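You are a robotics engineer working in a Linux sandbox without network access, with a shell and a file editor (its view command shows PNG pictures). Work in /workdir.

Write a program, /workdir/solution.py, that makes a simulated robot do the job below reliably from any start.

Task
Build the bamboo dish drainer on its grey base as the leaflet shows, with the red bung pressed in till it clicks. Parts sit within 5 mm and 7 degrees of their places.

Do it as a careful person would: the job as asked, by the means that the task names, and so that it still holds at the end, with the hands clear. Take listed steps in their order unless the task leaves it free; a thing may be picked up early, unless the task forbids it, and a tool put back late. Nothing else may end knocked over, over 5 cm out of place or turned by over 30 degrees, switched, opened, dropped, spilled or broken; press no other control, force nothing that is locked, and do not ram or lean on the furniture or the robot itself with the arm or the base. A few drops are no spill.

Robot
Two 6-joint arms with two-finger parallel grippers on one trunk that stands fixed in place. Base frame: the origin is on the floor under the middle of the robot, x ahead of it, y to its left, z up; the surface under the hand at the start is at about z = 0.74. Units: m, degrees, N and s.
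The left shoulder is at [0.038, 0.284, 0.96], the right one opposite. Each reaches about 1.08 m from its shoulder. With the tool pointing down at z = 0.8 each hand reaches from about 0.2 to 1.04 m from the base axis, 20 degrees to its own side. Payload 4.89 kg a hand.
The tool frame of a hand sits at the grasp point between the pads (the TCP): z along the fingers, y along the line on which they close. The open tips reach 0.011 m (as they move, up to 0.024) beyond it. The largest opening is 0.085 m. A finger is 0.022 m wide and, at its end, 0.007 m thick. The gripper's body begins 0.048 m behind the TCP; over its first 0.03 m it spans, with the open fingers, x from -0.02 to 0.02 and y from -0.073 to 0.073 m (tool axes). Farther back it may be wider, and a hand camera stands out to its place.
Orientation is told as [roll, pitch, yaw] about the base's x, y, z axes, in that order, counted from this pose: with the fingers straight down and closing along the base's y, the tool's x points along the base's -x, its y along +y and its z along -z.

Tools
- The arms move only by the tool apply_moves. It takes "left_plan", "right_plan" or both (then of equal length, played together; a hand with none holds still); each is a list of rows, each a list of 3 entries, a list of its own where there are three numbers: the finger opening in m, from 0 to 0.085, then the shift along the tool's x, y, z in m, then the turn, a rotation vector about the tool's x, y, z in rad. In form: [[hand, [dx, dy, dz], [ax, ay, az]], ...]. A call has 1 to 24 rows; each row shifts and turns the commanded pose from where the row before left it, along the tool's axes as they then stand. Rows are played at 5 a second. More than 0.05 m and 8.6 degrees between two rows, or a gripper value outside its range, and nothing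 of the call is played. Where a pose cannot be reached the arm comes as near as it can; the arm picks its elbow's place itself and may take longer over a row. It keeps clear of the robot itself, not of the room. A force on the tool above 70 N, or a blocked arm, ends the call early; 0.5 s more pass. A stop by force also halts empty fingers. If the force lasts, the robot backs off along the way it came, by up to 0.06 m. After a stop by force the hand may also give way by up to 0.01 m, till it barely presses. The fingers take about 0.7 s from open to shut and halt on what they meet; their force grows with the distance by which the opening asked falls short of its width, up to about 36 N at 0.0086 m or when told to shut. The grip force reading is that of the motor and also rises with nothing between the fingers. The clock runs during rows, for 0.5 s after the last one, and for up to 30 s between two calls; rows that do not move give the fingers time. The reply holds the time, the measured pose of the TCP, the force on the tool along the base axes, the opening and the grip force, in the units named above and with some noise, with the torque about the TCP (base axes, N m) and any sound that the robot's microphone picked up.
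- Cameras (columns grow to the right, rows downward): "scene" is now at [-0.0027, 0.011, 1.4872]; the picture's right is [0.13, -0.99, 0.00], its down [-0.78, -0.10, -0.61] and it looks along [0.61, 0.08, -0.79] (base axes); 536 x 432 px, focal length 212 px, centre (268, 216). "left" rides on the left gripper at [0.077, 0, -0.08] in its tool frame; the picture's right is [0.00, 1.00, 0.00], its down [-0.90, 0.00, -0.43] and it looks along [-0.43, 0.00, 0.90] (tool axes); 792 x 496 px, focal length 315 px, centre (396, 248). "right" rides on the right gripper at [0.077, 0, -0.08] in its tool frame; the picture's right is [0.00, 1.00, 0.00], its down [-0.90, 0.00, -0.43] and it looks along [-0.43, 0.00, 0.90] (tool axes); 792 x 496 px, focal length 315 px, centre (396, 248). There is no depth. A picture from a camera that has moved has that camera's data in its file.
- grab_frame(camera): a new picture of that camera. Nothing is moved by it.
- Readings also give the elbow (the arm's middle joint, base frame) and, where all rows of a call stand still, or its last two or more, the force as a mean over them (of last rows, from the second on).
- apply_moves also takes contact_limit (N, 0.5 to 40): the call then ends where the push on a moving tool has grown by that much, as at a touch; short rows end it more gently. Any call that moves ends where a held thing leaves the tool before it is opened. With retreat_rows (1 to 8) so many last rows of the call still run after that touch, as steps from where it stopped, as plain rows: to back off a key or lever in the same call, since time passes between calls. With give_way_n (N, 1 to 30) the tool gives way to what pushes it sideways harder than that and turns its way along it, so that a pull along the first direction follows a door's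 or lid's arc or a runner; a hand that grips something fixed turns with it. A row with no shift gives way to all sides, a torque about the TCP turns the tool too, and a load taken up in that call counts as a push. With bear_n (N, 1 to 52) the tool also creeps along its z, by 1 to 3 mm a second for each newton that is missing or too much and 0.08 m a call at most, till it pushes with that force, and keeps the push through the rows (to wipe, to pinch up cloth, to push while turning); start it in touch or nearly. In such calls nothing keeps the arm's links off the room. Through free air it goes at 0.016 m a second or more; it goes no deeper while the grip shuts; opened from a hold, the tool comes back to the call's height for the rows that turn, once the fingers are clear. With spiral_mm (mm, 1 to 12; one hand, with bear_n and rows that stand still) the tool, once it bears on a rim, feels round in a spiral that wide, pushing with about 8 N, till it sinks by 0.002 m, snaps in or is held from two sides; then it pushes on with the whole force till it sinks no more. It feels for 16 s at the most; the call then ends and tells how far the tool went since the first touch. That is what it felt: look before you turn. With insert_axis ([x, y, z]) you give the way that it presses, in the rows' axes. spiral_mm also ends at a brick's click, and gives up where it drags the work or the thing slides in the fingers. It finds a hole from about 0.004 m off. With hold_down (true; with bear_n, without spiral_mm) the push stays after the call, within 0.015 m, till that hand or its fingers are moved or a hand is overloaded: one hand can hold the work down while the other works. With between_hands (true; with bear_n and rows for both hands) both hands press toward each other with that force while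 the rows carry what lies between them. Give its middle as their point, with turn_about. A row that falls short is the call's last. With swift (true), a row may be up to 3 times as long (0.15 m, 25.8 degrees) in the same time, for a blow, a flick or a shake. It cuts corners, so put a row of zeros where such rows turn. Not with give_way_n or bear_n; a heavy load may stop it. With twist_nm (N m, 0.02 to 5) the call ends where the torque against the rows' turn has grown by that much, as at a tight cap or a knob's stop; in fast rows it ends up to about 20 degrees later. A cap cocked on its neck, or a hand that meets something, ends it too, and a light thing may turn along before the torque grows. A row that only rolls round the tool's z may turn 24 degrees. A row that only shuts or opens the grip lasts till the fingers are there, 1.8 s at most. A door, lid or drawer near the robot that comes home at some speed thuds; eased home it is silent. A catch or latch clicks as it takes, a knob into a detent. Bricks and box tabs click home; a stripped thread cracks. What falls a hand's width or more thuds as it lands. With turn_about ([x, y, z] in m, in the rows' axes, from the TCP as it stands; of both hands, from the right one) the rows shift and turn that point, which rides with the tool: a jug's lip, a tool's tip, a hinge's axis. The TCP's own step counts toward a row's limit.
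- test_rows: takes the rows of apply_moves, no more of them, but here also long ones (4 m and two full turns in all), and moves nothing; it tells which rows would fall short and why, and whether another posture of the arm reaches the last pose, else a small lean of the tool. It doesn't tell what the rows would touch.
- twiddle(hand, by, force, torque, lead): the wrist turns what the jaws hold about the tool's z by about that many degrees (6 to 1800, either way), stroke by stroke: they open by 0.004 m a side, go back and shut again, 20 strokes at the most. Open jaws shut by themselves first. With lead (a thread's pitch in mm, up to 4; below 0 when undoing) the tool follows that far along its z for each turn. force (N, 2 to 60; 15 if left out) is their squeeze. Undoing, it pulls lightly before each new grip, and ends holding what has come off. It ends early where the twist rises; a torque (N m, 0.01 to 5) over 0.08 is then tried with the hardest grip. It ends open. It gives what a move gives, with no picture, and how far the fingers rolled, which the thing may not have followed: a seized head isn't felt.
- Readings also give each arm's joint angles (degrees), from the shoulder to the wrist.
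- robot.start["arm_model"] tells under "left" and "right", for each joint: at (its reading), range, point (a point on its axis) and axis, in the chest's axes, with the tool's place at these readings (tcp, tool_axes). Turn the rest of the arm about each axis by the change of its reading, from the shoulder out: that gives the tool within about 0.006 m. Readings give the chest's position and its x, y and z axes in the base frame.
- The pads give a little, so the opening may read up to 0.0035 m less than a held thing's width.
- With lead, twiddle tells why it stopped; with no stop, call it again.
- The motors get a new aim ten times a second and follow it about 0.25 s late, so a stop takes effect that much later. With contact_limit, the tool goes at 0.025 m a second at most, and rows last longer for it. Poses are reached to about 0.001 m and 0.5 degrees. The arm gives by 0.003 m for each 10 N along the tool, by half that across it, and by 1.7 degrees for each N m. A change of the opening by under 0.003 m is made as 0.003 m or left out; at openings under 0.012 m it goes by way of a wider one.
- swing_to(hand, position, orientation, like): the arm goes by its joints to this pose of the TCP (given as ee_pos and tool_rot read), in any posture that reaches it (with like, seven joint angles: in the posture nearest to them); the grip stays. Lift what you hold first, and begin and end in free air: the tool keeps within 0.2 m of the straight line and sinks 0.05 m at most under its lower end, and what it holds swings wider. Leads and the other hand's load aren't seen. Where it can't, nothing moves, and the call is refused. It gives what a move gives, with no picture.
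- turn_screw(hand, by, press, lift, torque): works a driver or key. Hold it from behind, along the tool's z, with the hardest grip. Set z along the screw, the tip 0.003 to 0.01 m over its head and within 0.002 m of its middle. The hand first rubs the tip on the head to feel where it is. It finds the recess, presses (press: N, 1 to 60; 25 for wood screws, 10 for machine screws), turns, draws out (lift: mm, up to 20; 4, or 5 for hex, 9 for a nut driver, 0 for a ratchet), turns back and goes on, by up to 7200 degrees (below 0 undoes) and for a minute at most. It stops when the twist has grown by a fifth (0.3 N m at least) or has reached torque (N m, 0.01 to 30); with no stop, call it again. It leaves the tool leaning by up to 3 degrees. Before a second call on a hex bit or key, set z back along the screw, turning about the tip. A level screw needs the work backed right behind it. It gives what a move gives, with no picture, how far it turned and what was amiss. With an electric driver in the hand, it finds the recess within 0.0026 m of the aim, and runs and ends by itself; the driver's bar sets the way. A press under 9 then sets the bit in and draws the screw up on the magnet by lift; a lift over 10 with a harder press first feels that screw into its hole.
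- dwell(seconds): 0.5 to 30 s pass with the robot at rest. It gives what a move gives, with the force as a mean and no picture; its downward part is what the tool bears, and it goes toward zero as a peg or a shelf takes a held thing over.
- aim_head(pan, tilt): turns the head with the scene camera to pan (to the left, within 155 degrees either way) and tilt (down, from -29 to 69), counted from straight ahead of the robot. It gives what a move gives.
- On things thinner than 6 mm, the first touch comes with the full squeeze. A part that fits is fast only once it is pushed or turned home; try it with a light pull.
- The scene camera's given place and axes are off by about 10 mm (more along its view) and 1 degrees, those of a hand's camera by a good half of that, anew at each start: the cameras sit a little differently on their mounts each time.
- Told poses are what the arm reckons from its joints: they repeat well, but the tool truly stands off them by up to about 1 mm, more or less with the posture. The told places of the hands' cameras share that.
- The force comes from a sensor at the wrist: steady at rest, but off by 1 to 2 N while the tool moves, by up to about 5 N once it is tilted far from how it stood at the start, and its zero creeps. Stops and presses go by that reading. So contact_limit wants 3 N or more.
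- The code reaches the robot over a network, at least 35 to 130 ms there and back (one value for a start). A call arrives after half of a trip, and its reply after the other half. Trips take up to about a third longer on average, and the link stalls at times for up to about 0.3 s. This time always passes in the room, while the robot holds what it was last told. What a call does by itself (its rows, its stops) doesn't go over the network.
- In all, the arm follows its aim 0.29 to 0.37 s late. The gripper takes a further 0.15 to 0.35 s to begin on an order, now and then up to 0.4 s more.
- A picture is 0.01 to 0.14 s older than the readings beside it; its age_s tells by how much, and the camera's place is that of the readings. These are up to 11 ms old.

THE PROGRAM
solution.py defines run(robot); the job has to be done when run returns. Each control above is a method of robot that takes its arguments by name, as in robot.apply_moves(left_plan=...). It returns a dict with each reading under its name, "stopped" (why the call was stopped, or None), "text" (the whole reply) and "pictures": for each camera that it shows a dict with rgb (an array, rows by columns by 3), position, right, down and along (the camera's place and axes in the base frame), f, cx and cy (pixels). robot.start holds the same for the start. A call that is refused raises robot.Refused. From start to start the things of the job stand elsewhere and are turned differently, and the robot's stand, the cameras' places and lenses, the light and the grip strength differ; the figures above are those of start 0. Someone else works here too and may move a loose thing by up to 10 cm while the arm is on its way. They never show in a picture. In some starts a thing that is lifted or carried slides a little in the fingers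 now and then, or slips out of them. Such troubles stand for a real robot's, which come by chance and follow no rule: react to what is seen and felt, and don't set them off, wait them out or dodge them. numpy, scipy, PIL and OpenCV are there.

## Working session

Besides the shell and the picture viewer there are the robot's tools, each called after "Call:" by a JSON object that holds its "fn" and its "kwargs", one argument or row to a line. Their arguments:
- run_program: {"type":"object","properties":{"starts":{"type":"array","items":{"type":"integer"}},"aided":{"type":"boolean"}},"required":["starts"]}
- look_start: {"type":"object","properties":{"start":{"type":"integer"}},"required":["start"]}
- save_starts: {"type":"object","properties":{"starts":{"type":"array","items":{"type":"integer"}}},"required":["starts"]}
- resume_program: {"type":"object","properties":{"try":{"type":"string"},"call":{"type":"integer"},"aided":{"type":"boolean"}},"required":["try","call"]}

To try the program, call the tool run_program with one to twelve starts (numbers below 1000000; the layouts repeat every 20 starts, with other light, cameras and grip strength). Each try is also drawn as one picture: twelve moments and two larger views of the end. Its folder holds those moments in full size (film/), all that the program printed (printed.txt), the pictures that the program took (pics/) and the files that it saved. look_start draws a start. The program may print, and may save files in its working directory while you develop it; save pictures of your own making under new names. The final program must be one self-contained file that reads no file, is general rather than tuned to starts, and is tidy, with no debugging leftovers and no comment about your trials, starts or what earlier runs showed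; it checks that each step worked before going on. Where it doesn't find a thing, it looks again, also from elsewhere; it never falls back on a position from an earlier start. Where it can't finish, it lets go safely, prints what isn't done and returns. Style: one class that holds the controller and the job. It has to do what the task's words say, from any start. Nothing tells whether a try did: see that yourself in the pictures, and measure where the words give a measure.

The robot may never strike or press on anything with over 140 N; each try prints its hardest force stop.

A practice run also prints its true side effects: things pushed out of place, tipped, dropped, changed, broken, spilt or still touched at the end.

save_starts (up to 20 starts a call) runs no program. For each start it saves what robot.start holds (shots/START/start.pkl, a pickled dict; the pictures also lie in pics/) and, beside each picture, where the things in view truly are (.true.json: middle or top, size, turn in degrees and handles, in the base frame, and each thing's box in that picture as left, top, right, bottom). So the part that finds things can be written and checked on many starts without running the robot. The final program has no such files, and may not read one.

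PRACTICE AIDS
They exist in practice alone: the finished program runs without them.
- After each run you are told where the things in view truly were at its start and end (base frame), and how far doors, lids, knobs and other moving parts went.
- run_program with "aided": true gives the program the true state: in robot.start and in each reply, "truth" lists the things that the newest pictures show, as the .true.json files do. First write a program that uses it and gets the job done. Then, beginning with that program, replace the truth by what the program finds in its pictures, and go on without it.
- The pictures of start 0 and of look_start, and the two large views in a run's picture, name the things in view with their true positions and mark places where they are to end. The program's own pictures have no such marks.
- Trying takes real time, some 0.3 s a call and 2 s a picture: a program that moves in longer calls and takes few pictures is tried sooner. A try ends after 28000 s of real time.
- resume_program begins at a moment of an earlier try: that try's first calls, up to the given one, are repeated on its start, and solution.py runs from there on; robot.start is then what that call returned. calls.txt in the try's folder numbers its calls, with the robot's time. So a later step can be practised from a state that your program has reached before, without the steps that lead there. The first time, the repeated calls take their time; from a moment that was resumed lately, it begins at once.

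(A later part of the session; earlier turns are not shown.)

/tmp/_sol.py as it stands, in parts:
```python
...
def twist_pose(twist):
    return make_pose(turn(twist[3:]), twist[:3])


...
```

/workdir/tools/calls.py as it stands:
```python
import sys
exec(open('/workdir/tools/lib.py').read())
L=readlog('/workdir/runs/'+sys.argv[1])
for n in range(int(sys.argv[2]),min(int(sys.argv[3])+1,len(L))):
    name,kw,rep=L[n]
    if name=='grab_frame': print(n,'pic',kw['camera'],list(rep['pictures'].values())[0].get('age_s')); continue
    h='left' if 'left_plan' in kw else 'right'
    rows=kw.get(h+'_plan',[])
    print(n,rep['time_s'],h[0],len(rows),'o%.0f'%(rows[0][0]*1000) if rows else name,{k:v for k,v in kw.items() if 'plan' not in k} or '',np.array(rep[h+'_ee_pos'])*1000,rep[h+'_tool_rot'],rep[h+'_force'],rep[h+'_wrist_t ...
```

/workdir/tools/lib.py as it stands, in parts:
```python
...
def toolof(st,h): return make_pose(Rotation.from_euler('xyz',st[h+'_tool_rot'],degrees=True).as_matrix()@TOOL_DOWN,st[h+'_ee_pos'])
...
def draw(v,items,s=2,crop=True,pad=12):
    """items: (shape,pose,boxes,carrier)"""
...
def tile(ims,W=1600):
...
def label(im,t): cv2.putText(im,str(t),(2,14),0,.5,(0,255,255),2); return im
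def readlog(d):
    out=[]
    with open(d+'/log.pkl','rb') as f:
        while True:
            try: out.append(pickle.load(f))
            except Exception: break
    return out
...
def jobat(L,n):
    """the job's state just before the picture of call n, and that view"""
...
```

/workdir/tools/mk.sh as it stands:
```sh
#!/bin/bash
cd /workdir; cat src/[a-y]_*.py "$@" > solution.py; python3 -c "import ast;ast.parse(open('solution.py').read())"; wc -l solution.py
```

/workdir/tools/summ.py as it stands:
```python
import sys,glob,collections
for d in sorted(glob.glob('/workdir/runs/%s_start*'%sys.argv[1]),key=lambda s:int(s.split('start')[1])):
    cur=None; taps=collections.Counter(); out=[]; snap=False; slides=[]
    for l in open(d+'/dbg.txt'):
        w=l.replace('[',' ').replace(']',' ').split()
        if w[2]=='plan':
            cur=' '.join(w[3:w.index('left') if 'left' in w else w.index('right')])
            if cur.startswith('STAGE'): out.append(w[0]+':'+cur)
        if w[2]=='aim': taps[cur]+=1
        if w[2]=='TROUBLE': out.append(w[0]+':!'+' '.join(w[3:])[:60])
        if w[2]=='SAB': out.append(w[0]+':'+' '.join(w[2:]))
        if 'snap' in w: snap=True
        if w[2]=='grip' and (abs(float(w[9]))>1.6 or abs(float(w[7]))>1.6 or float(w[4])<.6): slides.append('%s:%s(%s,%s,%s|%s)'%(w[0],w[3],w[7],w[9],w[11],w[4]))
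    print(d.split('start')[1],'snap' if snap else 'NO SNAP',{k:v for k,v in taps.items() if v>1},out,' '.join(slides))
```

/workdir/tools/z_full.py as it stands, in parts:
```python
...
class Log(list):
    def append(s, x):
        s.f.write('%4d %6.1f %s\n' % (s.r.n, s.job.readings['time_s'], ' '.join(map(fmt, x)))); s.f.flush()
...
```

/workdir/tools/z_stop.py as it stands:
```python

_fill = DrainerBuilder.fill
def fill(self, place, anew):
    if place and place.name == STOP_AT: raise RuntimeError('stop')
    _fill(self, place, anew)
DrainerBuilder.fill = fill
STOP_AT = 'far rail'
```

Call:
{"fn": "resume_program", "kwargs": {
  "try": "020_start312",
  "call": 39
}}

```text
start 312: the program ran to its end; ended at 784 s after 274 calls; force stops 0; side effects: none; picture: runs/021_start312/film.png
truly, at the start (base frame, m): notched drainer foot middle [0.626, 0.411, 0.76], turned -95.0 degrees; drilled drainer rail middle [0.656, 0.513, 0.761], turned -5.0 degrees; notched drainer foot middle [0.622, 0.359, 0.76], turned -95.0 degrees; drilled drainer rail middle [0.651, 0.461, 0.761], turned -5.0 degrees; plate peg middle [0.758, -0.187, 0.799], turned -92.0 degrees; plate peg middle [0.755, -0.237, 0.799], turned -92.0 degrees; plate peg middle [0.712, -0.135, 0.799], turned -92.0 degrees; plate peg middle [0.71, -0.185, 0.799], turned -92.0 degrees; plate peg middle [0.708, -0.235, 0.799], turned -92.0 degrees; tall glass post middle [0.76, -0.137, 0.823], turned -92.0 degrees; plate peg middle [0.705, -0.284, 0.799], turned -92.0 degrees; plate peg middle [0.664, -0.133, 0.799], turned -92.0 degrees; plate peg middle [0.662, -0.183, 0.799], turned -92.0 degrees; plate peg middle [0.66, -0.233, 0.799], turned -92.0 degrees; plate peg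 middle [0.657, -0.282, 0.799], turned -92.0 degrees; tall glass post middle [0.753, -0.287, 0.823], turned -92.0 degrees
truly, at the end (base frame, m): notched drainer foot middle [0.681, 0.039, 0.758], turned -90.0 degrees; drilled drainer rail middle [0.639, 0.144, 0.763], turned -90.0 degrees; notched drainer foot middle [0.681, 0.249, 0.758], turned -90.0 degrees; drilled drainer rail middle [0.723, 0.144, 0.763], turned -90.0 degrees; plate peg middle [0.639, 0.097, 0.81], turned -78.0 degrees; plate peg middle [0.639, 0.128, 0.81], turned -69.0 degrees; plate peg middle [0.722, 0.192, 0.81], turned -75.0 degrees; plate peg middle [0.638, 0.16, 0.81], turned -37.0 degrees; plate peg middle [0.639, 0.193, 0.81], turned -36.0 degrees; tall glass post middle [0.639, 0.064, 0.834], turned -67.0 degrees; plate peg middle [0.639, 0.224, 0.81], turned -52.0 degrees; plate peg middle [0.722, 0.224, 0.81], turned -49.0 degrees; plate peg middle [0.722, 0.096, 0.81], turned -41.0 degrees; plate peg middle [0.723, 0.128, 0.81], turned -45.0 degrees; plate peg middle [0.722, 0.16, 0.81], turned -37.0 degrees; tall glass post middle [0.722, 0.064, 0.834], turned -56.0 degrees
The bung has clicked home.
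The drainer is built.
calls 272 t 784.0
```

```bash
cd /workdir; python3 tools/summ.py 021; sed -i "s/^STOP_AT.*/STOP_AT = 'far peg 1'/" tools/z_stop.py; tools/mk.sh tools/z_dev.py tools/z_full.py tools/z_stop.py
```

```text
312 snap {} ['29:STAGE peg', '40:STAGE peg', '51:STAGE bung'] 59:bung(-1.15,3.19,-0.25|0.97)
1791 solution.py
```

Call:
{"fn": "resume_program", "kwargs": {
  "try": "020_start318",
  "call": 91
}}

```text
start 318: the program ran to its end; ended at 970 s after 276 calls; force stops 0; side effects: none; picture: runs/022_start318/film.png
truly, at the start (base frame, m): notched drainer foot middle [0.63, 0.255, 0.76], turned 87.0 degrees; drilled drainer rail middle [0.7, 0.371, 0.761], turned 0.0 degrees; notched drainer foot middle [0.68, 0.215, 0.76], turned -90.0 degrees; drilled drainer rail middle [0.7, 0.319, 0.761], turned 0.0 degrees; plate peg middle [0.806, -0.35, 0.799], turned -95.0 degrees; plate peg middle [0.802, -0.4, 0.799], turned -95.0 degrees; plate peg middle [0.763, -0.296, 0.799], turned -95.0 degrees; plate peg middle [0.758, -0.346, 0.799], turned -95.0 degrees; plate peg middle [0.754, -0.396, 0.799], turned -95.0 degrees; tall glass post middle [0.81, -0.3, 0.823], turned -95.0 degrees; plate peg middle [0.749, -0.446, 0.799], turned -95.0 degrees; plate peg middle [0.715, -0.292, 0.799], turned -95.0 degrees; plate peg middle [0.71, -0.342, 0.799], turned -95.0 degrees; plate peg middle [0.706, -0.392, 0.799], turned -95.0 degrees; plate peg middle [0.702, -0.441, 0.799], turned -95.0 degrees; tall glass post middle [0.797, -0.45, 0.823], turned -95.0 degrees
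truly, at the end (base frame, m): notched drainer foot middle [0.731, 0.099, 0.758], turned 90.0 degrees; drilled drainer rail middle [0.689, -0.006, 0.763], turned -90.0 degrees; notched drainer foot middle [0.731, -0.111, 0.758], turned -90.0 degrees; drilled drainer rail middle [0.773, -0.006, 0.763], turned -90.0 degrees; plate peg middle [0.806, -0.35, 0.799], turned -95.0 degrees; plate peg middle [0.802, -0.4, 0.799], turned -95.0 degrees; plate peg middle [0.763, -0.296, 0.799], turned -95.0 degrees; plate peg middle [0.758, -0.346, 0.799], turned -95.0 degrees; plate peg middle [0.754, -0.396, 0.799], turned -95.0 degrees; tall glass post middle [0.81, -0.3, 0.823], turned -95.0 degrees; plate peg middle [0.749, -0.446, 0.799], turned -95.0 degrees; plate peg middle [0.715, -0.292, 0.799], turned -95.0 degrees; plate peg middle [0.71, -0.342, 0.799], turned -95.0 degrees; plate peg middle [0.706, -0.392, 0.799], turned -95.0 degrees; plate peg middle [0.702, -0.441, 0.799], turned -95.0 degrees; tall glass post middle [0.797, -0.45, 0.823], turned -95.0 degrees
Trouble: the rail is no longer where it was
Trouble: the arm has fallen short of its aim
Traceback (most recent call last):
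  File "solution.py", line 1781, in run
    try: job.build()
         ~~~~~~~~~^^
  File "solution.py", line 1735, in build
    self.assemble()
    ~~~~~~~~~~~~~^^
  File "solution.py", line 1710, in assemble
    worked = self.attempt(self.fill, place, tries[name] % 3 == 0)
  File "solution.py", line 1688, in attempt
    step(*arguments)
    ~~~~^^^^^^^^^^^^
  File "solution.py", line 1788, in fill
    if place and place.name == STOP_AT: raise RuntimeError('stop')
                                        ^^^^^^^^^^^^^^^^^^^^^^^^^^
RuntimeError: stop
calls 274 t 969.4
```

```bash
cd /workdir; awk '$1>20' runs/022_start318/dbg.txt | grep -v "review [^r]\|aim\|peg\|post" | awk '!($3=="review" && $5>0.9)' | cut -c1-150 | sed 's/  */ /g' | grep -v "grip\|press" | head -60
```

```text
 22 279.5 seated far rail 0.88 0.76 966
 22 279.5 seated foot 2 0.93 0.81 443
 22 279.5 seated foot 1 0.92 0.49 440
 22 279.5 seated bung 0.87 0.82 138
 22 279.5 mat 0.75 754 [697.94 293.41 738.84][-0. 0. 1.]
 22 279.5 rail 0.98 946 [706.54 359.68 753.99][-0.03 1. 0.06]
 29 309.0 rack 0.85 2164 [ 696.54 -365.78 738.84][-0. -0. 1.]
 29 309.0 cup 0.83 651 [ 656.12 -325.14 794.32][ 0. -0. 1.]
 29 309.0 plan STAGE rail left c20.1 w26 open [40, 40] at [706.54 359.68 753.99] | lean 3 roll -3 | lean 66 roll -75
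 32 331.8 review rail 0.72 0.34 266 [ 0.73 -1. 1.18 -0.11 -0.12 -0.05]
 32 331.8 TROUBLE the rail is no longer where it was
 39 344.4 rail 0.98 971 [706.74 358.98 755.44][-0.03 1. 0.03]
 39 344.4 plan STAGE rail left c20.7 w26 open [40, 40] at [706.74 358.98 755.44] | lean 2 roll -4 | lean 66 roll -75
 51 380.7 review rail 0.27 0.09 559 [-1.09 -0.2 1.03 0.01 0.15 0.32]
 58 397.4 rail 0.93 1234 [743.41 -17.46 778.28][ 1. -0.01 0.02]
 58 397.4 plan STAGE rail right c22.8 w26 open [40, 40] at [743.41 -17.46 778.28] | lean 1 roll 69 | lean 66 roll 77
 70 433.5 review rail 0.32 0.06 526 [ 1.2 1.61 -0.41 -0.4 0.15 0.21]
 77 449.2 rail 0.91 1100 [740.05 -19.45 777.83][1. 0.01 0.02]
 77 449.2 plan STAGE rail right c23.3 w26 open [40, 40] at [740.05 -19.45 777.83] | lean 1 roll 70 | lean 66 roll 77
 88 481.2 review rail 0.34 0.12 564 [-0.93 0.84 0.04 -0.22 0.2 0.29]
 95 496.5 rail 0.95 1235 [741.44 -19.16 777.93][1. 0. 0.01]
 95 496.5 plan STAGE rail right c22.9 w26 open [40, 40] at [741.44 -19.16 777.93] | lean 1 roll 69 | lean 66 roll 77
 106 529.1 review rail 0.32 0.10 546 [-0.79 0.77 -0.21 -0.19 0.18 0.31]
 113 543.4 rail 0.92 1325 [740.87 -17.47 778.33][1. 0.01 0.01]
 113 543.4 plan STAGE rail right c22.2 w26 open [40, 40] at [740.87 -17.47 778.33] | lean 1 roll 69 | lean 66 roll 77
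 124 575.5 review rail 0.29 0.02 544 [-0.78 0.69 -0.1 -0.04 0.18 0.45]
 131 590.6 rail 0.94 1236 [742.05 -20.29 777.74][1. 0. 0.01]
 131 590.6 plan STAGE rail right c22.4 w26 open [40, 40] at [742.05 -20.29 777.74] | lean 1 roll 70 | lean 66 roll 77
 143 623.4 review rail 0.34 0.13 539 [ 1.05 0.76 -0.39 -0.26 0.13 0.3 ]
 150 638.0 rail 0.93 1324 [739.7 -19.92 778.74][1. 0.01 0.01]
 150 638.0 plan STAGE rail right c23.8 w26 open [40, 40] at [739.7 -19.92 778.74] | lean 1 roll -110 | lean 66 roll -103
 160 673.3 err [ 0.44 1.33 3.51 -0.11 -0.49 0.28]
 161 675.0 err [-0.37 -1.53 -4.69 -0.2 0.3 -0. ]
 168 688.7 review rail 0.13 0.12 1621 [-2.33 0.17 -0.49 0.17 0.16 -0.28]
 168 688.7 rail 0.95 1232 [740.55 -17.22 778.18][1. 0.01 0.02]
 168 688.7 plan STAGE rail right c25.1 w26 open [40, 40] at [740.55 -17.22 778.18] | lean 1 roll 70 | lean 66 roll 77
 180 723.9 review rail 0.30 0.13 539 [ 0.64 1.35 -0.36 -0.22 0.15 0.57]
 187 739.1 rail 0.96 1222 [739.84 -19.67 778.46][1. 0. 0.02]
 187 739.1 plan STAGE rail right c23.7 w26 open [40, 40] at [739.84 -19.67 778.46] | lean 1 roll 67 | lean 66 roll 75
 198 769.8 review rail 0.33 0.05 469 [-0.5 0.48 -0.16 -0.03 0.1 0.23]
 225 837.0 rail 0.93 1202 [741.63 -20.3 777.91][1. 0.01 0.03]
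 225 837.0 plan STAGE rail right c23.8 w26 open [40, 40] at [741.63 -20.3 777.91] | lean 2 roll 69 | lean 66 roll 77
 236 870.2 review rail 0.33 0.11 543 [-0.73 0.77 -0.27 -0.09 0.18 0.49]
 243 885.9 rail 0.89 1104 [740.65 -19.93 778.33][1. 0.01 0.01]
 243 885.9 plan STAGE rail left c23.0 w26 open [40, 40] at [740.65 -19.93 778.33] | lean 1 roll -66 | lean 66 roll -75
 255 923.7 review rail 0.77 0.37 559 [-6.57 0.22 0.51 -0.21 -1.77 -0.83]
 262 940.3 rail 0.92 1478 [720.82 -18.64 781.38][-0.04 0. 1. ]
 262 940.3 plan near rail left c2.4 w20 open [34, 34] at [720.82 -18.64 781.38] | lean 2 roll -67 | lean 0 roll -66
```

```bash
cd /workdir; awk '$1>=58 && $1<=89' runs/022_start318/dbg.txt | grep "grip\|press" | cut -c1-150 | sed 's/  */ /g'; python3 tools/calls.py 022_start318 63 70 | cut -c1-200; python3 - <<'EOF'
exec(open('/workdir/tools/lib.py').read())
L=readlog('runs/022_start318'); ims=[]
for n in range(64,72):
    if L[n][0]=='grab_frame':
        job,v=jobat(L,n); t=job.held or job.things[-1]
        it=[(t.shape,t.pose,v.hand_boxes,v.tool if job.held else np.eye(4))]
        ims.append(label(draw(v,it,s=1,crop=False),n))
cv2.imwrite('v/b.png',tile(ims,1600))
EOF
```

```text
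 65 425.4 grip rail 0.92 0.23 162 [-0.42 0.09 0.47 -0.02 0.18 -0.14]
 66 429.6 press 3 [ 0.28 0.02 3.61 0.02 -0.48 0.01] [-3.5, -6.5, 3.9] None
 84 473.7 grip rail 0.89 0.22 166 [-0.11 0.14 -0.05 0.02 0.42 -0.28]
 85 477.9 press 3 [ 0.43 0.52 0.59 -0.11 -0.03 -0.19] [-4.8, -6.1, 3.8] None
63 421.6 r 1 o0 {'contact_limit': 15} [743.7 -17.7 822.9] [-1.0, 0.1, 89.6] [-0.3, -0.1, 0.1] [0.0, -0.04, -0.01] g26.1 30.2  
64 425.4 r 15 o0  [706.7 -19.2 820.8] [-65.8, -0.1, 89.8] [-3.4, -6.2, 3.3] [0.38, 0.39, 0.86] g26.1 31.0  
65 pic right 0.046
66 429.6 r 13 o0 {'contact_limit': 3} [706.5 -19.5 800. ] [-66.4, -0.2, 90.2] [-3.5, -6.5, 3.9] [0.38, 0.49, 0.88] g26.1 31.2  
67 430.5 r 1 o0  [706.5 -19.5 800. ] [-66.3, -0.2, 90.2] [-3.9, -6.0, 3.4] [0.34, 0.39, 0.81] g26.1 31.0  
68 431.8 r 1 o40  [706.5 -19.5 800. ] [-66.3, -0.2, 90.2] [-3.9, -5.8, 4.3] [0.33, 0.4, 0.79] g40.3 0.1  
69 433.5 r 5 o40  [675.2 -19.8 813.8] [-66.3, -0.2, 90.2] [-3.9, -6.1, 3.4] [0.38, 0.28, 0.83] g40.3 0.0  
70 pic right 0.041
```

View /workdir/v/b.png

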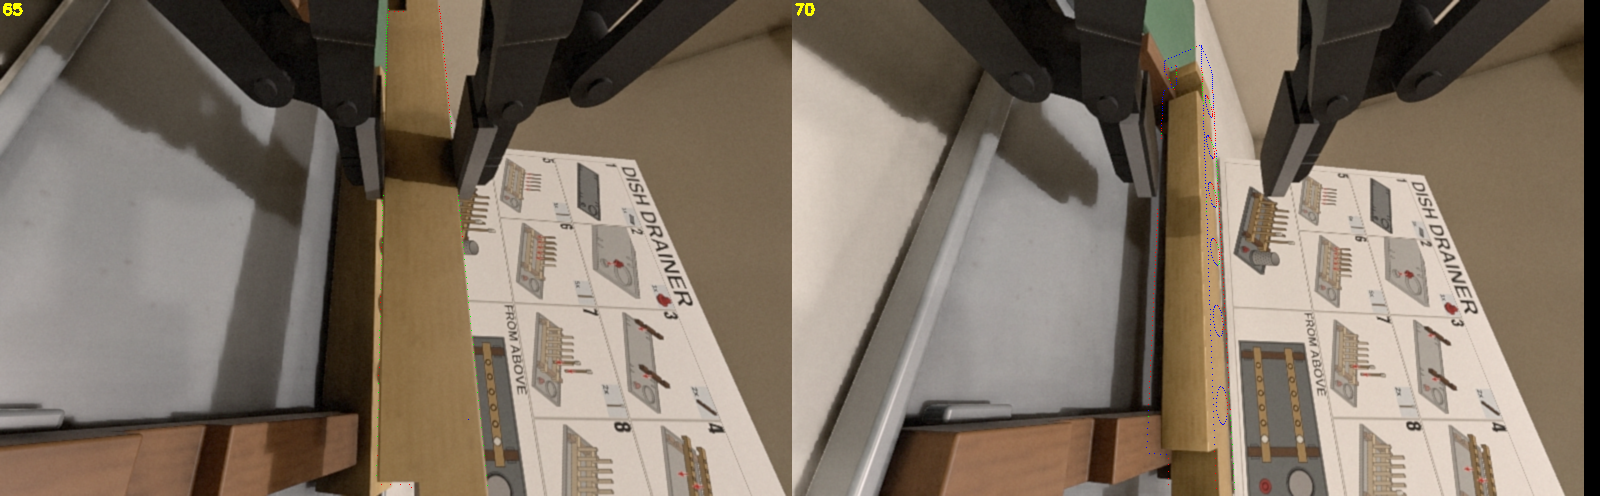

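```bash
cd /workdir; python3 - <<'EOF'
exec(open('/workdir/tools/lib.py').read())
L=readlog('runs/022_start318')
for n in (64,66): 
    t=L[n][2]['text']; print(n,[l for l in t.split('\n') if not l.startswith(('left','chest','head'))][:4], L[n][2]['right_joint angles'], {k:v for k,v in L[n][2].items() if not k.startswith(('left','right','chest','head','text','pictures'))})
p=toolof(L[64][2],'right')
for r in L[66][1]['right_plan']: p=p@twist_pose(np.r_[r[1],r[2]])
print(p[:3,3]*1000, L[66][2]['right_ee_pos'])
EOF
grep -h "press 3" runs/0{13,14,19,20,21,22}*/dbg.txt | sed 's/[][]/ /g' | awk '{printf "%s%s ", $7, ($NF=="None"?"":"*")}'
```

```text
64 ['time_s: 425.4', 'right_ee_pos: [0.7067, -0.0192, 0.8208]', 'right_tool_rot: [-65.8, -0.1, 89.8]', 'right_force: [-3.4, -6.2, 3.3]'] [30.0, 57.7, 0.0, 97.5, 217.7, 117.3, -76.5] {'stopped': None, 'time_s': 425.4}
66 ['time_s: 429.6', 'right_ee_pos: [0.7065, -0.0195, 0.8]', 'right_tool_rot: [-66.4, -0.2, 90.2]', 'right_force: [-3.5, -6.5, 3.9]'] [29.9, 60.6, 0.0, 96.5, 220.3, 116.9, -76.9] {'stopped': None, 'time_s': 429.6, 'the right forearm leant on something, up to 46 N': '', 'hardest press of base, trunk or arm so far': '46 N'}
[706.24 -19.6  795.16] [0.7065, -0.0195, 0.8]
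-1.85 0.34 -0.25 -0.91 -0.81 -2.15 4.36 -0.6 -0.68 -0.36* -0.25 -0.98 0.25 -0.42* -0.54 -0.48 -0.01 -0.07 -0.45 -0.21 -0.93 -0.27 -1.04 -1.13 -0.68 0.42 -1.1 -0.31 0.23 -1.2 -0.18 -1.46 -0.24 -0.91 -0.32 -0.34 0.61 0.08 -0.29 -0.33 -1.2 -1.11 0.19 -0.49 -1.24 0.19* -0.01 -0.39 -0.01 -0.04 -0.5 -0.53 1.58 0.8 -0.67 -0.72 0.23 1.01 1.25 2.2 2.4 0.04 -0.05 0.5 -0.09* -0.15 -0.78 -0.24 0.9 3.61 0.59 0.91 0.63 2.89 1.3 2.65 1.05 0.94 -1.23 
```

```bash
cd /workdir; cat > tools/lean.py <<'EOF'
exec(open('/workdir/tools/lib.py').read())
for d in sorted(sum((glob.glob('runs/%s_*'%r) for r in sys.argv[1:]),[])):
    if not os.path.exists(d+'/log.pkl'): continue
    L=readlog(d); out=[]
    for n,(name,kw,rep) in enumerate(L):
        for k in rep:
            if not k.startswith(('left_','right_','chest','head','text','pictures','stopped','time_s','snap','heard','arm_model','hardest','truth')):
                out.append((n,k))
    if out: print(d[5:],len(out),out[:4])
EOF
OMP_NUM_THREADS=1 python3 tools/lean.py 00* 01* 02* 2>&1 | cut -c1-330; OMP_NUM_THREADS=1 python3 tools/lean.py '00?' '01?' '02?' | cut -c1-300
```

```text
007_start0 27 [(1, "left joints allow a turn about the tool's z of"), (2, "right joints allow a turn about the tool's z of"), (3, 'taken'), (4, "right joints allow a turn about the tool's z of")]
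007_start3 27 [(1, "left joints allow a turn about the tool's z of"), (2, "right joints allow a turn about the tool's z of"), (3, 'taken'), (4, "right joints allow a turn about the tool's z of")]
008_start1 17 [(1, "left joints allow a turn about the tool's z of"), (2, "right joints allow a turn about the tool's z of"), (3, 'taken'), (4, "right joints allow a turn about the tool's z of")]
008_start12 27 [(1, "left joints allow a turn about the tool's z of"), (2, "right joints allow a turn about the tool's z of"), (3, 'taken'), (4, "right joints allow a turn about the tool's z of")]
008_start15 27 [(1, "left joints allow a turn about the tool's z of"), (2, "right joints allow a turn about the tool's z of"), (3, 'taken'), (4, "right joints allow a turn about the tool's z of")]
008_start16 27 [(1, "left joints allow a turn about the tool's z of"), (2, "right joints allow a turn about the tool's z of"), (3, 'taken'), (4, "right joints allow a turn about the tool's z of")]
008_start17 27 [(1, "left joints allow a turn about the tool's z of"), (2, "right joints allow a turn about the tool's z of"), (3, 'taken'), (4, "right joints allow a turn about the tool's z of")]
008_start18 17 [(1, "left joints allow a turn about the tool's z of"), (2, "right joints allow a turn about the tool's z of"), (3, 'taken'), (4, "right joints allow a turn about the tool's z of")]
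008_start19 27 [(1, "left joints allow a turn about the tool's z of"), (2, "right joints allow a turn about the tool's z of"), (3, 'taken'), (4, "right joints allow a turn about the tool's z of")]
008_start2 27 [(1, "left joints allow a turn about the tool's z of"), (2, "right joints allow a turn about the tool's z of"), (3, 'taken'), (4, "right joints allow a turn about the tool's z of")]
008_start4 27 [(1, "left joints allow a turn about the tool's z of"), (2, "right joints allow a turn about the tool's z of"), (3, 'taken'), (4, "right joints allow a turn about the tool's z of")]
008_start7 27 [(1, "left joints allow a turn about the tool's z of"), (2, "right joints allow a turn about the tool's z of"), (3, 'taken'), (4, "right joints allow a turn about the tool's z of")]
009_start19 1073 [(1, "left joints allow a turn about the tool's z of"), (2, "right joints allow a turn about the tool's z of"), (3, 'taken'), (4, "right joints allow a turn about the tool's z of")]
009_start2 668 [(1, "left joints allow a turn about the tool's z of"), (2, "right joints allow a turn about the tool's z of"), (3, 'taken'), (4, "right joints allow a turn about the tool's z of")]
009_start4 769 [(1, "left joints allow a turn about the tool's z of"), (2, "right joints allow a turn about the tool's z of"), (3, 'taken'), (4, "right joints allow a turn about the tool's z of")]
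010_start19 244 [(1, "left joints allow a turn about the tool's z of"), (2, "right joints allow a turn about the tool's z of"), (3, 'taken'), (4, "right joints allow a turn about the tool's z of")]
010_start2 265 [(1, "left joints allow a turn about the tool's z of"), (2, "right joints allow a turn about the tool's z of"), (3, 'taken'), (4, "right joints allow a turn about the tool's z of")]
010_start4 246 [(1, "left joints allow a turn about the tool's z of"), (2, "right joints allow a turn about the tool's z of"), (3, 'taken'), (4, "right joints allow a turn about the tool's z of")]
010_start5 256 [(1, "left joints allow a turn about the tool's z of"), (2, "right joints allow a turn about the tool's z of"), (3, 'taken'), (4, "right joints allow a turn about the tool's z of")]
011_start0 338 [(1, "left joints allow a turn about the tool's z of"), (2, "right joints allow a turn about the tool's z of"), (3, 'taken'), (4, "right joints allow a turn about the tool's z of")]
011_start1 252 [(1, "left joints allow a turn about the tool's z of"), (2, "right joints allow a turn about the tool's z of"), (3, 'taken'), (4, "right joints allow a turn about the tool's z of")]
011_start12 324 [(1, "left joints allow a turn about the tool's z of"), (2, "right joints allow a turn about the tool's z of"), (3, 'taken'), (4, "right joints allow a turn about the tool's z of")]
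011_start14 252 [(1, "left joints allow a turn about the tool's z of"), (2, "right joints allow a turn about the tool's z of"), (3, 'taken'), (4, "right joints allow a turn about the tool's z of")]
011_start17 263 [(1, "left joints allow a turn about the tool's z of"), (2, "right joints allow a turn about the tool's z of"), (3, 'taken'), (4, "right joints allow a turn about the tool's z of")]
011_start6 244 [(1, "left joints allow a turn about the tool's z of"), (2, "right joints allow a turn about the tool's z of"), (3, 'taken'), (4, "right joints allow a turn about the tool's z of")]
011_start7 274 [(1, "left joints allow a turn about the tool's z of"), (2, "right joints allow a turn about the tool's z of"), (3, 'taken'), (4, "right joints allow a turn about the tool's z of")]
011_start9 35 [(1, "left joints allow a turn about the tool's z of"), (2, "right joints allow a turn about the tool's z of"), (3, 'taken'), (4, "right joints allow a turn about the tool's z of")]
012_start10 369 [(1, 'taken'), (2, "left joints allow a turn about the tool's z of"), (3, "right joints allow a turn about the tool's z of"), (4, 'taken')]
012_start11 240 [(1, 'taken'), (2, "left joints allow a turn about the tool's z of"), (3, "right joints allow a turn about the tool's z of"), (4, 'taken')]
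012_start13 417 [(1, 'taken'), (2, "left joints allow a turn about the tool's z of"), (3, "right joints allow a turn about the tool's z of"), (4, 'taken')]
012_start15 238 [(1, 'taken'), (2, "left joints allow a turn about the tool's z of"), (3, "right joints allow a turn about the tool's z of"), (4, 'taken')]
012_start16 254 [(1, 'taken'), (2, "left joints allow a turn about the tool's z of"), (3, "right joints allow a turn about the tool's z of"), (4, 'taken')]
012_start18 225 [(1, 'taken'), (2, "left joints allow a turn about the tool's z of"), (3, "right joints allow a turn about the tool's z of"), (4, 'taken')]
012_start3 247 [(1, 'taken'), (2, "left joints allow a turn about the tool's z of"), (3, "right joints allow a turn about the tool's z of"), (4, 'taken')]
012_start8 243 [(1, 'taken'), (2, "left joints allow a turn about the tool's z of"), (3, "right joints allow a turn about the tool's z of"), (4, 'taken')]
013_start10 287 [(1, 'taken'), (2, "left joints allow a turn about the tool's z of"), (3, "right joints allow a turn about the tool's z of"), (4, 'taken')]
013_start13 248 [(1, 'taken'), (2, "left joints allow a turn about the tool's z of"), (3, "right joints allow a turn about the tool's z of"), (4, 'taken')]
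013_start18 253 [(1, 'taken'), (2, "left joints allow a turn about the tool's z of"), (3, "right joints allow a turn about the tool's z of"), (4, 'taken')]
013_start29 245 [(1, 'taken'), (2, "left joints allow a turn about the tool's z of"), (3, "right joints allow a turn about the tool's z of"), (4, 'taken')]
013_start32 319 [(1, 'taken'), (2, "left joints allow a turn about the tool's z of"), (3, "right joints allow a turn about the tool's z of"), (4, 'taken')]
013_start37 269 [(1, 'taken'), (2, "left joints allow a turn about the tool's z of"), (3, "right joints allow a turn about the tool's z of"), (4, 'taken')]
013_start46 240 [(1, 'taken'), (2, "left joints allow a turn about the tool's z of"), (3, "right joints allow a turn about the tool's z of"), (4, 'taken')]
013_start8 245 [(1, 'taken'), (2, "left joints allow a turn about the tool's z of"), (3, "right joints allow a turn about the tool's z of"), (4, 'taken')]
014_start100 294 [(1, 'taken'), (2, "left joints allow a turn about the tool's z of"), (3, "right joints allow a turn about the tool's z of"), (4, 'taken')]
014_start101 295 [(1, 'taken'), (2, "left joints allow a turn about the tool's z of"), (3, "right joints allow a turn about the tool's z of"), (4, 'taken')]
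014_start102 284 [(1, 'taken'), (2, "left joints allow a turn about the tool's z of"), (3, "right joints allow a turn about the tool's z of"), (4, 'taken')]
014_start103 293 [(1, 'taken'), (2, "left joints allow a turn about the tool's z of"), (3, "right joints allow a turn about the tool's z of"), (4, 'taken')]
014_start104 344 [(1, 'taken'), (2, "left joints allow a turn about the tool's z of"), (3, "right joints allow a turn about the tool's z of"), (4, 'taken')]
014_start105 403 [(1, 'taken'), (2, "left joints allow a turn about the tool's z of"), (3, "right joints allow a turn about the tool's z of"), (4, 'taken')]
014_start106 136 [(1, 'taken'), (2, "left joints allow a turn about the tool's z of"), (3, "right joints allow a turn about the tool's z of"), (4, 'taken')]
014_start107 471 [(1, 'taken'), (2, "left joints allow a turn about the tool's z of"), (3, "right joints allow a turn about the tool's z of"), (4, 'taken')]
015_start106 83 [(0, "left joints allow a turn about the tool's z of"), (1, 'taken'), (2, "left joints allow a turn about the tool's z of"), (3, "right joints allow a turn about the tool's z of")]
016_start8 8 [(0, "right joints allow a turn about the tool's z of"), (1, 'taken'), (2, "left joints allow a turn about the tool's z of"), (3, "left joints allow a turn about the tool's z of")]
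017_start8 379 [(0, "right joints allow a turn about the tool's z of"), (1, "right joints allow a turn about the tool's z of"), (2, "left joints allow a turn about the tool's z of"), (3, 'taken')]
018_start8 165 [(0, "right joints allow a turn about the tool's z of"), (1, "right joints allow a turn about the tool's z of"), (2, "left joints allow a turn about the tool's z of"), (3, 'taken')]
019_start208 245 [(1, "right joints allow a turn about the tool's z of"), (2, "left joints allow a turn about the tool's z of"), (3, 'taken'), (4, "right joints allow a turn about the tool's z of")]
019_start209 239 [(1, "right joints allow a turn about the tool's z of"), (2, "left joints allow a turn about the tool's z of"), (3, 'taken'), (4, "right joints allow a turn about the tool's z of")]
019_start210 253 [(1, "right joints allow a turn about the tool's z of"), (2, "left joints allow a turn about the tool's z of"), (3, 'taken'), (4, "right joints allow a turn about the tool's z of")]
019_start211 241 [(1, "right joints allow a turn about the tool's z of"), (2, "left joints allow a turn about the tool's z of"), (3, 'taken'), (4, "right joints allow a turn about the tool's z of")]
019_start212 253 [(1, "right joints allow a turn about the tool's z of"), (2, "left joints allow a turn about the tool's z of"), (3, 'taken'), (4, "right joints allow a turn about the tool's z of")]
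019_start213 244 [(1, "right joints allow a turn about the tool's z of"), (2, "left joints allow a turn about the tool's z of"), (3, 'taken'), (4, "right joints allow a turn about the tool's z of")]
019_start214 259 [(1, "right joints allow a turn about the tool's z of"), (2, "left joints allow a turn about the tool's z of"), (3, 'taken'), (4, "right joints allow a turn about the tool's z of")]
019_start215 246 [(1, "right joints allow a turn about the tool's z of"), (2, "left joints allow a turn about the tool's z of"), (3, 'taken'), (4, "right joints allow a turn about the tool's z of")]
019_start216 241 [(1, "right joints allow a turn about the tool's z of"), (2, "left joints allow a turn about the tool's z of"), (3, 'taken'), (4, "right joints allow a turn about the tool's z of")]
019_start217 263 [(1, "right joints allow a turn about the tool's z of"), (2, "left joints allow a turn about the tool's z of"), (3, 'taken'), (4, "right joints allow a turn about the tool's z of")]
019_start218 243 [(1, "right joints allow a turn about the tool's z of"), (2, "left joints allow a turn about the tool's z of"), (3, 'taken'), (4, "right joints allow a turn about the tool's z of")]
019_start219 241 [(1, "right joints allow a turn about the tool's z of"), (2, "left joints allow a turn about the tool's z of"), (3, 'taken'), (4, "right joints allow a turn about the tool's z of")]
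020_start308 271 [(1, "right joints allow a turn about the tool's z of"), (2, "left joints allow a turn about the tool's z of"), (3, 'taken'), (4, "right joints allow a turn about the tool's z of")]
020_start309 285 [(1, "right joints allow a turn about the tool's z of"), (2, "left joints allow a turn about the tool's z of"), (3, 'taken'), (4, "right joints allow a turn about the tool's z of")]
020_start310 271 [(1, "right joints allow a turn about the tool's z of"), (2, "left joints allow a turn about the tool's z of"), (3, 'taken'), (4, "right joints allow a turn about the tool's z of")]
020_start312 105 [(1, "right joints allow a turn about the tool's z of"), (2, "left joints allow a turn about the tool's z of"), (3, 'taken'), (4, "right joints allow a turn about the tool's z of")]
020_start315 278 [(1, "right joints allow a turn about the tool's z of"), (2, "left joints allow a turn about the tool's z of"), (3, 'taken'), (4, "right joints allow a turn about the tool's z of")]
020_start317 390 [(1, "right joints allow a turn about the tool's z of"), (2, "left joints allow a turn about the tool's z of"), (3, 'taken'), (4, "right joints allow a turn about the tool's z of")]
020_start318 407 [(1, "right joints allow a turn about the tool's z of"), (2, "left joints allow a turn about the tool's z of"), (3, 'taken'), (4, "right joints allow a turn about the tool's z of")]
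020_start319 271 [(1, "right joints allow a turn about the tool's z of"), (2, "left joints allow a turn about the tool's z of"), (3, 'taken'), (4, "right joints allow a turn about the tool's z of")]
021_start312 273 [(0, "right joints allow a turn about the tool's z of"), (1, "right joints allow a turn about the tool's z of"), (2, "left joints allow a turn about the tool's z of"), (3, 'taken')]
022_start318 301 [(0, "left joints allow a turn about the tool's z of"), (1, "right joints allow a turn about the tool's z of"), (2, "left joints allow a turn about the tool's z of"), (3, 'taken')]
007_start0 27 [(1, "left joints allow a turn about the tool's z of"), (2, "right joints allow a turn about the tool's z of"), (3, 'taken'), (4, "right joints allow a turn about the tool's z of")]
007_start3 27 [(1, "left joints allow a turn about the tool's z of"), (2, "right joints allow a turn about the tool's z of"), (3, 'taken'), (4, "right joints allow a turn about the tool's z of")]
008_start1 17 [(1, "left joints allow a turn about the tool's z of"), (2, "right joints allow a turn about the tool's z of"), (3, 'taken'), (4, "right joints allow a turn about the tool's z of")]
008_start12 27 [(1, "left joints allow a turn about the tool's z of"), (2, "right joints allow a turn about the tool's z of"), (3, 'taken'), (4, "right joints allow a turn about the tool's z of")]
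008_start15 27 [(1, "left joints allow a turn about the tool's z of"), (2, "right joints allow a turn about the tool's z of"), (3, 'taken'), (4, "right joints allow a turn about the tool's z of")]
008_start16 27 [(1, "left joints allow a turn about the tool's z of"), (2, "right joints allow a turn about the tool's z of"), (3, 'taken'), (4, "right joints allow a turn about the tool's z of")]
008_start17 27 [(1, "left joints allow a turn about the tool's z of"), (2, "right joints allow a turn about the tool's z of"), (3, 'taken'), (4, "right joints allow a turn about the tool's z of")]
008_start18 17 [(1, "left joints allow a turn about the tool's z of"), (2, "right joints allow a turn about the tool's z of"), (3, 'taken'), (4, "right joints allow a turn about the tool's z of")]
008_start19 27 [(1, "left joints allow a turn about the tool's z of"), (2, "right joints allow a turn about the tool's z of"), (3, 'taken'), (4, "right joints allow a turn about the tool's z of")]
008_start2 27 [(1, "left joints allow a turn about the tool's z of"), (2, "right joints allow a turn about the tool's z of"), (3, 'taken'), (4, "right joints allow a turn about the tool's z of")]
008_start4 27 [(1, "left joints allow a turn about the tool's z of"), (2, "right joints allow a turn about the tool's z of"), (3, 'taken'), (4, "right joints allow a turn about the tool's z of")]
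008_start7 27 [(1, "left joints allow a turn about the tool's z of"), (2, "right joints allow a turn about the tool's z of"), (3, 'taken'), (4, "right joints allow a turn about the tool's z of")]
009_start19 1073 [(1, "left joints allow a turn about the tool's z of"), (2, "right joints allow a turn about the tool's z of"), (3, 'taken'), (4, "right joints allow a turn about the tool's z of")]
009_start2 668 [(1, "left joints allow a turn about the tool's z of"), (2, "right joints allow a turn about the tool's z of"), (3, 'taken'), (4, "right joints allow a turn about the tool's z of")]
009_start4 769 [(1, "left joints allow a turn about the tool's z of"), (2, "right joints allow a turn about the tool's z of"), (3, 'taken'), (4, "right joints allow a turn about the tool's z of")]
010_start19 244 [(1, "left joints allow a turn about the tool's z of"), (2, "right joints allow a turn about the tool's z of"), (3, 'taken'), (4, "right joints allow a turn about the tool's z of")]
010_start2 265 [(1, "left joints allow a turn about the tool's z of"), (2, "right joints allow a turn about the tool's z of"), (3, 'taken'), (4, "right joints allow a turn about the tool's z of")]
010_start4 246 [(1, "left joints allow a turn about the tool's z of"), (2, "right joints allow a turn about the tool's z of"), (3, 'taken'), (4, "right joints allow a turn about the tool's z of")]
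010_start5 256 [(1, "left joints allow a turn about the tool's z of"), (2, "right joints allow a turn about the tool's z of"), (3, 'taken'), (4, "right joints allow a turn about the tool's z of")]
011_start0 338 [(1, "left joints allow a turn about the tool's z of"), (2, "right joints allow a turn about the tool's z of"), (3, 'taken'), (4, "right joints allow a turn about the tool's z of")]
011_start1 252 [(1, "left joints allow a turn about the tool's z of"), (2, "right joints allow a turn about the tool's z of"), (3, 'taken'), (4, "right joints allow a turn about the tool's z of")]
011_start12 324 [(1, "left joints allow a turn about the tool's z of"), (2, "right joints allow a turn about the tool's z of"), (3, 'taken'), (4, "right joints allow a turn about the tool's z of")]
011_start14 252 [(1, "left joints allow a turn about the tool's z of"), (2, "right joints allow a turn about the tool's z of"), (3, 'taken'), (4, "right joints allow a turn about the tool's z of")]
011_start17 263 [(1, "left joints allow a turn about the tool's z of"), (2, "right joints allow a turn about the tool's z of"), (3, 'taken'), (4, "right joints allow a turn about the tool's z of")]
011_start6 244 [(1, "left joints allow a turn about the tool's z of"), (2, "right joints allow a turn about the tool's z of"), (3, 'taken'), (4, "right joints allow a turn about the tool's z of")]
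011_start7 274 [(1, "left joints allow a turn about the tool's z of"), (2, "right joints allow a turn about the tool's z of"), (3, 'taken'), (4, "right joints allow a turn about the tool's z of")]
011_start9 35 [(1, "left joints allow a turn about the tool's z of"), (2, "right joints allow a turn about the tool's z of"), (3, 'taken'), (4, "right joints allow a turn about the tool's z of")]
012_start10 369 [(1, 'taken'), (2, "left joints allow a turn about the tool's z of"), (3, "right joints allow a turn about the tool's z of"), (4, 'taken')]
012_start11 240 [(1, 'taken'), (2, "left joints allow a turn about the tool's z of"), (3, "right joints allow a turn about the tool's z of"), (4, 'taken')]
012_start13 417 [(1, 'taken'), (2, "left joints allow a turn about the tool's z of"), (3, "right joints allow a turn about the tool's z of"), (4, 'taken')]
012_start15 238 [(1, 'taken'), (2, "left joints allow a turn about the tool's z of"), (3, "right joints allow a turn about the tool's z of"), (4, 'taken')]
012_start16 254 [(1, 'taken'), (2, "left joints allow a turn about the tool's z of"), (3, "right joints allow a turn about the tool's z of"), (4, 'taken')]
012_start18 225 [(1, 'taken'), (2, "left joints allow a turn about the tool's z of"), (3, "right joints allow a turn about the tool's z of"), (4, 'taken')]
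012_start3 247 [(1, 'taken'), (2, "left joints allow a turn about the tool's z of"), (3, "right joints allow a turn about the tool's z of"), (4, 'taken')]
012_start8 243 [(1, 'taken'), (2, "left joints allow a turn about the tool's z of"), (3, "right joints allow a turn about the tool's z of"), (4, 'taken')]
013_start10 287 [(1, 'taken'), (2, "left joints allow a turn about the tool's z of"), (3, "right joints allow a turn about the tool's z of"), (4, 'taken')]
013_start13 248 [(1, 'taken'), (2, "left joints allow a turn about the tool's z of"), (3, "right joints allow a turn about the tool's z of"), (4, 'taken')]
013_start18 253 [(1, 'taken'), (2, "left joints allow a turn about the tool's z of"), (3, "right joints allow a turn about the tool's z of"), (4, 'taken')]
013_start29 245 [(1, 'taken'), (2, "left joints allow a turn about the tool's z of"), (3, "right joints allow a turn about the tool's z of"), (4, 'taken')]
013_start32 319 [(1, 'taken'), (2, "left joints allow a turn about the tool's z of"), (3, "right joints allow a turn about the tool's z of"), (4, 'taken')]
013_start37 269 [(1, 'taken'), (2, "left joints allow a turn about the tool's z of"), (3, "right joints allow a turn about the tool's z of"), (4, 'taken')]
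013_start46 240 [(1, 'taken'), (2, "left joints allow a turn about the tool's z of"), (3, "right joints allow a turn about the tool's z of"), (4, 'taken')]
013_start8 245 [(1, 'taken'), (2, "left joints allow a turn about the tool's z of"), (3, "right joints allow a turn about the tool's z of"), (4, 'taken')]
014_start100 294 [(1, 'taken'), (2, "left joints allow a turn about the tool's z of"), (3, "right joints allow a turn about the tool's z of"), (4, 'taken')]
014_start101 295 [(1, 'taken'), (2, "left joints allow a turn about the tool's z of"), (3, "right joints allow a turn about the tool's z of"), (4, 'taken')]
014_start102 284 [(1, 'taken'), (2, "left joints allow a turn about the tool's z of"), (3, "right joints allow a turn about the tool's z of"), (4, 'taken')]
014_start103 293 [(1, 'taken'), (2, "left joints allow a turn about the tool's z of"), (3, "right joints allow a turn about the tool's z of"), (4, 'taken')]
014_start104 344 [(1, 'taken'), (2, "left joints allow a turn about the tool's z of"), (3, "right joints allow a turn about the tool's z of"), (4, 'taken')]
014_start105 403 [(1, 'taken'), (2, "left joints allow a turn about the tool's z of"), (3, "right joints allow a turn about the tool's z of"), (4, 'taken')]
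014_start106 136 [(1, 'taken'), (2, "left joints allow a turn about the tool's z of"), (3, "right joints allow a turn about the tool's z of"), (4, 'taken')]
014_start107 471 [(1, 'taken'), (2, "left joints allow a turn about the tool's z of"), (3, "right joints allow a turn about the tool's z of"), (4, 'taken')]
015_start106 83 [(0, "left joints allow a turn about the tool's z of"), (1, 'taken'), (2, "left joints allow a turn about the tool's z of"), (3, "right joints allow a turn about the tool's z of")]
016_start8 8 [(0, "right joints allow a turn about the tool's z of"), (1, 'taken'), (2, "left joints allow a turn about the tool's z of"), (3, "left joints allow a turn about the tool's z of")]
017_start8 379 [(0, "right joints allow a turn about the tool's z of"), (1, "right joints allow a turn about the tool's z of"), (2, "left joints allow a turn about the tool's z of"), (3, 'taken')]
018_start8 165 [(0, "right joints allow a turn about the tool's z of"), (1, "right joints allow a turn about the tool's z of"), (2, "left joints allow a turn about the tool's z of"), (3, 'taken')]
019_start208 245 [(1, "right joints allow a turn about the tool's z of"), (2, "left joints allow a turn about the tool's z of"), (3, 'taken'), (4, "right joints allow a turn about the tool's z of")]
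019_start209 239 [(1, "right joints allow a turn about the tool's z of"), (2, "left joints allow a turn about the tool's z of"), (3, 'taken'), (4, "right joints allow a turn about the tool's z of")]
019_start210 253 [(1, "right joints allow a turn about the tool's z of"), (2, "left joints allow a turn about the tool's z of"), (3, 'taken'), (4, "right joints allow a turn about the tool's z of")]
019_start211 241 [(1, "right joints allow a turn about the tool's z of"), (2, "left joints allow a turn about the tool's z of"), (3, 'taken'), (4, "right joints allow a turn about the tool's z of")]
019_start212 253 [(1, "right joints allow a turn about the tool's z of"), (2, "left joints allow a turn about the tool's z of"), (3, 'taken'), (4, "right joints allow a turn about the tool's z of")]
019_start213 244 [(1, "right joints allow a turn about the tool's z of"), (2, "left joints allow a turn about the tool's z of"), (3, 'taken'), (4, "right joints allow a turn about the tool's z of")]
019_start214 259 [(1, "right joints allow a turn about the tool's z of"), (2, "left joints allow a turn about the tool's z of"), (3, 'taken'), (4, "right joints allow a turn about the tool's z of")]
019_start215 246 [(1, "right joints allow a turn about the tool's z of"), (2, "left joints allow a turn about the tool's z of"), (3, 'taken'), (4, "right joints allow a turn about the tool's z of")]
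019_start216 241 [(1, "right joints allow a turn about the tool's z of"), (2, "left joints allow a turn about the tool's z of"), (3, 'taken'), (4, "right joints allow a turn about the tool's z of")]
019_start217 263 [(1, "right joints allow a turn about the tool's z of"), (2, "left joints allow a turn about the tool's z of"), (3, 'taken'), (4, "right joints allow a turn about the tool's z of")]
019_start218 243 [(1, "right joints allow a turn about the tool's z of"), (2, "left joints allow a turn about the tool's z of"), (3, 'taken'), (4, "right joints allow a turn about the tool's z of")]
019_start219 241 [(1, "right joints allow a turn about the tool's z of"), (2, "left joints allow a turn about the tool's z of"), (3, 'taken'), (4, "right joints allow a turn about the tool's z of")]
020_start308 271 [(1, "right joints allow a turn about the tool's z of"), (2, "left joints allow a turn about the tool's z of"), (3, 'taken'), (4, "right joints allow a turn about the tool's z of")]
020_start309 285 [(1, "right joints allow a turn about the tool's z of"), (2, "left joints allow a turn about the tool's z of"), (3, 'taken'), (4, "right joints allow a turn about the tool's z of")]
020_start310 271 [(1, "right joints allow a turn about the tool's z of"), (2, "left joints allow a turn about the tool's z of"), (3, 'taken'), (4, "right joints allow a turn about the tool's z of")]
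020_start312 105 [(1, "right joints allow a turn about the tool's z of"), (2, "left joints allow a turn about the tool's z of"), (3, 'taken'), (4, "right joints allow a turn about the tool's z of")]
020_start315 278 [(1, "right joints allow a turn about the tool's z of"), (2, "left joints allow a turn about the tool's z of"), (3, 'taken'), (4, "right joints allow a turn about the tool's z of")]
020_start317 390 [(1, "right joints allow a turn about the tool's z of"), (2, "left joints allow a turn about the tool's z of"), (3, 'taken'), (4, "right joints allow a turn about the tool's z of")]
020_start318 407 [(1, "right joints allow a turn about the tool's z of"), (2, "left joints allow a turn about the tool's z of"), (3, 'taken'), (4, "right joints allow a turn about the tool's z of")]
020_start319 271 [(1, "right joints allow a turn about the tool's z of"), (2, "left joints allow a turn about the tool's z of"), (3, 'taken'), (4, "right joints allow a turn about the tool's z of")]
021_start312 273 [(0, "right joints allow a turn about the tool's z of"), (1, "right joints allow a turn about the tool's z of"), (2, "left joints allow a turn about the tool's z of"), (3, 'taken')]
022_start318 301 [(0, "left joints allow a turn about the tool's z of"), (1, "right joints allow a turn about the tool's z of"), (2, "left joints allow a turn about the tool's z of"), (3, 'taken')]
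```

```bash
cd /workdir; cat > tools/lean.py <<'EOF'
# lean.py RUN...: reports of arm contact in logged tries
exec(open('/workdir/tools/lib.py').read())
for d in sorted(sum((glob.glob('runs/%s_*'%r) for r in sys.argv[1:]),[])):
    if not os.path.exists(d+'/log.pkl'): continue
    L=readlog(d); out=[]
    for n,(name,kw,rep) in enumerate(L):
        for k in rep:
            if not k.startswith(('left_','right_','chest','head','text','pictures','stopped','time_s','snap','heard','arm_model','hardest','truth','taken')) and 'joints allow' not in k:
                out.append('%d:%s'%(n,k.replace(' on something, up to','').replace('the ','')[:50]))
    if out: print(d[5:],len(out),out[:3],out[-1])
EOF
OMP_NUM_THREADS=1 python3 tools/lean.py '00?' '01?' '02?' | cut -c1-220 | head -20
```

```text
008_start1 2 ['15:left forearm leant 45 N', '15:stops so far'] 15:stops so far
008_start18 2 ['15:left forearm leant 41 N', '15:stops so far'] 15:stops so far
012_start18 6 ['203:right hand out of reach, approached as far as arm ', '205:right hand out of reach, approached as far as arm ', '207:right hand out of reach, approached as far as arm '] 213:right hand out of reach, ap
012_start8 12 ['172:right hand out of reach, approached as far as arm ', '173:right hand out of reach, approached as far as arm ', '175:right hand out of reach, approached as far as arm '] 218:right hand out of reach, ap
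013_start32 2 ['113:left forearm leant 66 N', '114:left forearm leant 67 N'] 114:left forearm leant 67 N
014_start100 2 ['31:left hand out of reach, approached as far as arm c', '32:left hand out of reach, approached as far as arm c'] 32:left hand out of reach, approached as far as arm c
014_start105 3 ['147:left forearm leant 17 N', '148:left forearm leant 39 N', '149:left forearm leant 39 N'] 149:left forearm leant 39 N
014_start107 181 ['44:right forearm leant 6 N', '46:right forearm leant 61 N', '46:stops so far'] 290:stops so far
017_start8 119 ['83:stops so far', '84:stops so far', '85:stops so far'] 259:stops so far
018_start8 1 ['160:left hand out of reach, approached as far as arm c'] 160:left hand out of reach, approached as far as arm c
020_start317 6 ['125:left forearm leant 31 N', '126:left forearm leant 32 N', '127:left forearm leant 5 N'] 158:left forearm leant 29 N
020_start318 18 ['101:left forearm leant 24 N', '102:left forearm leant 25 N', '119:right forearm leant 20 N'] 195:right forearm leant 15 N
022_start318 26 ['48:left forearm leant 11 N', '49:left forearm leant 11 N', '66:right forearm leant 46 N'] 235:right forearm leant 28 N
```

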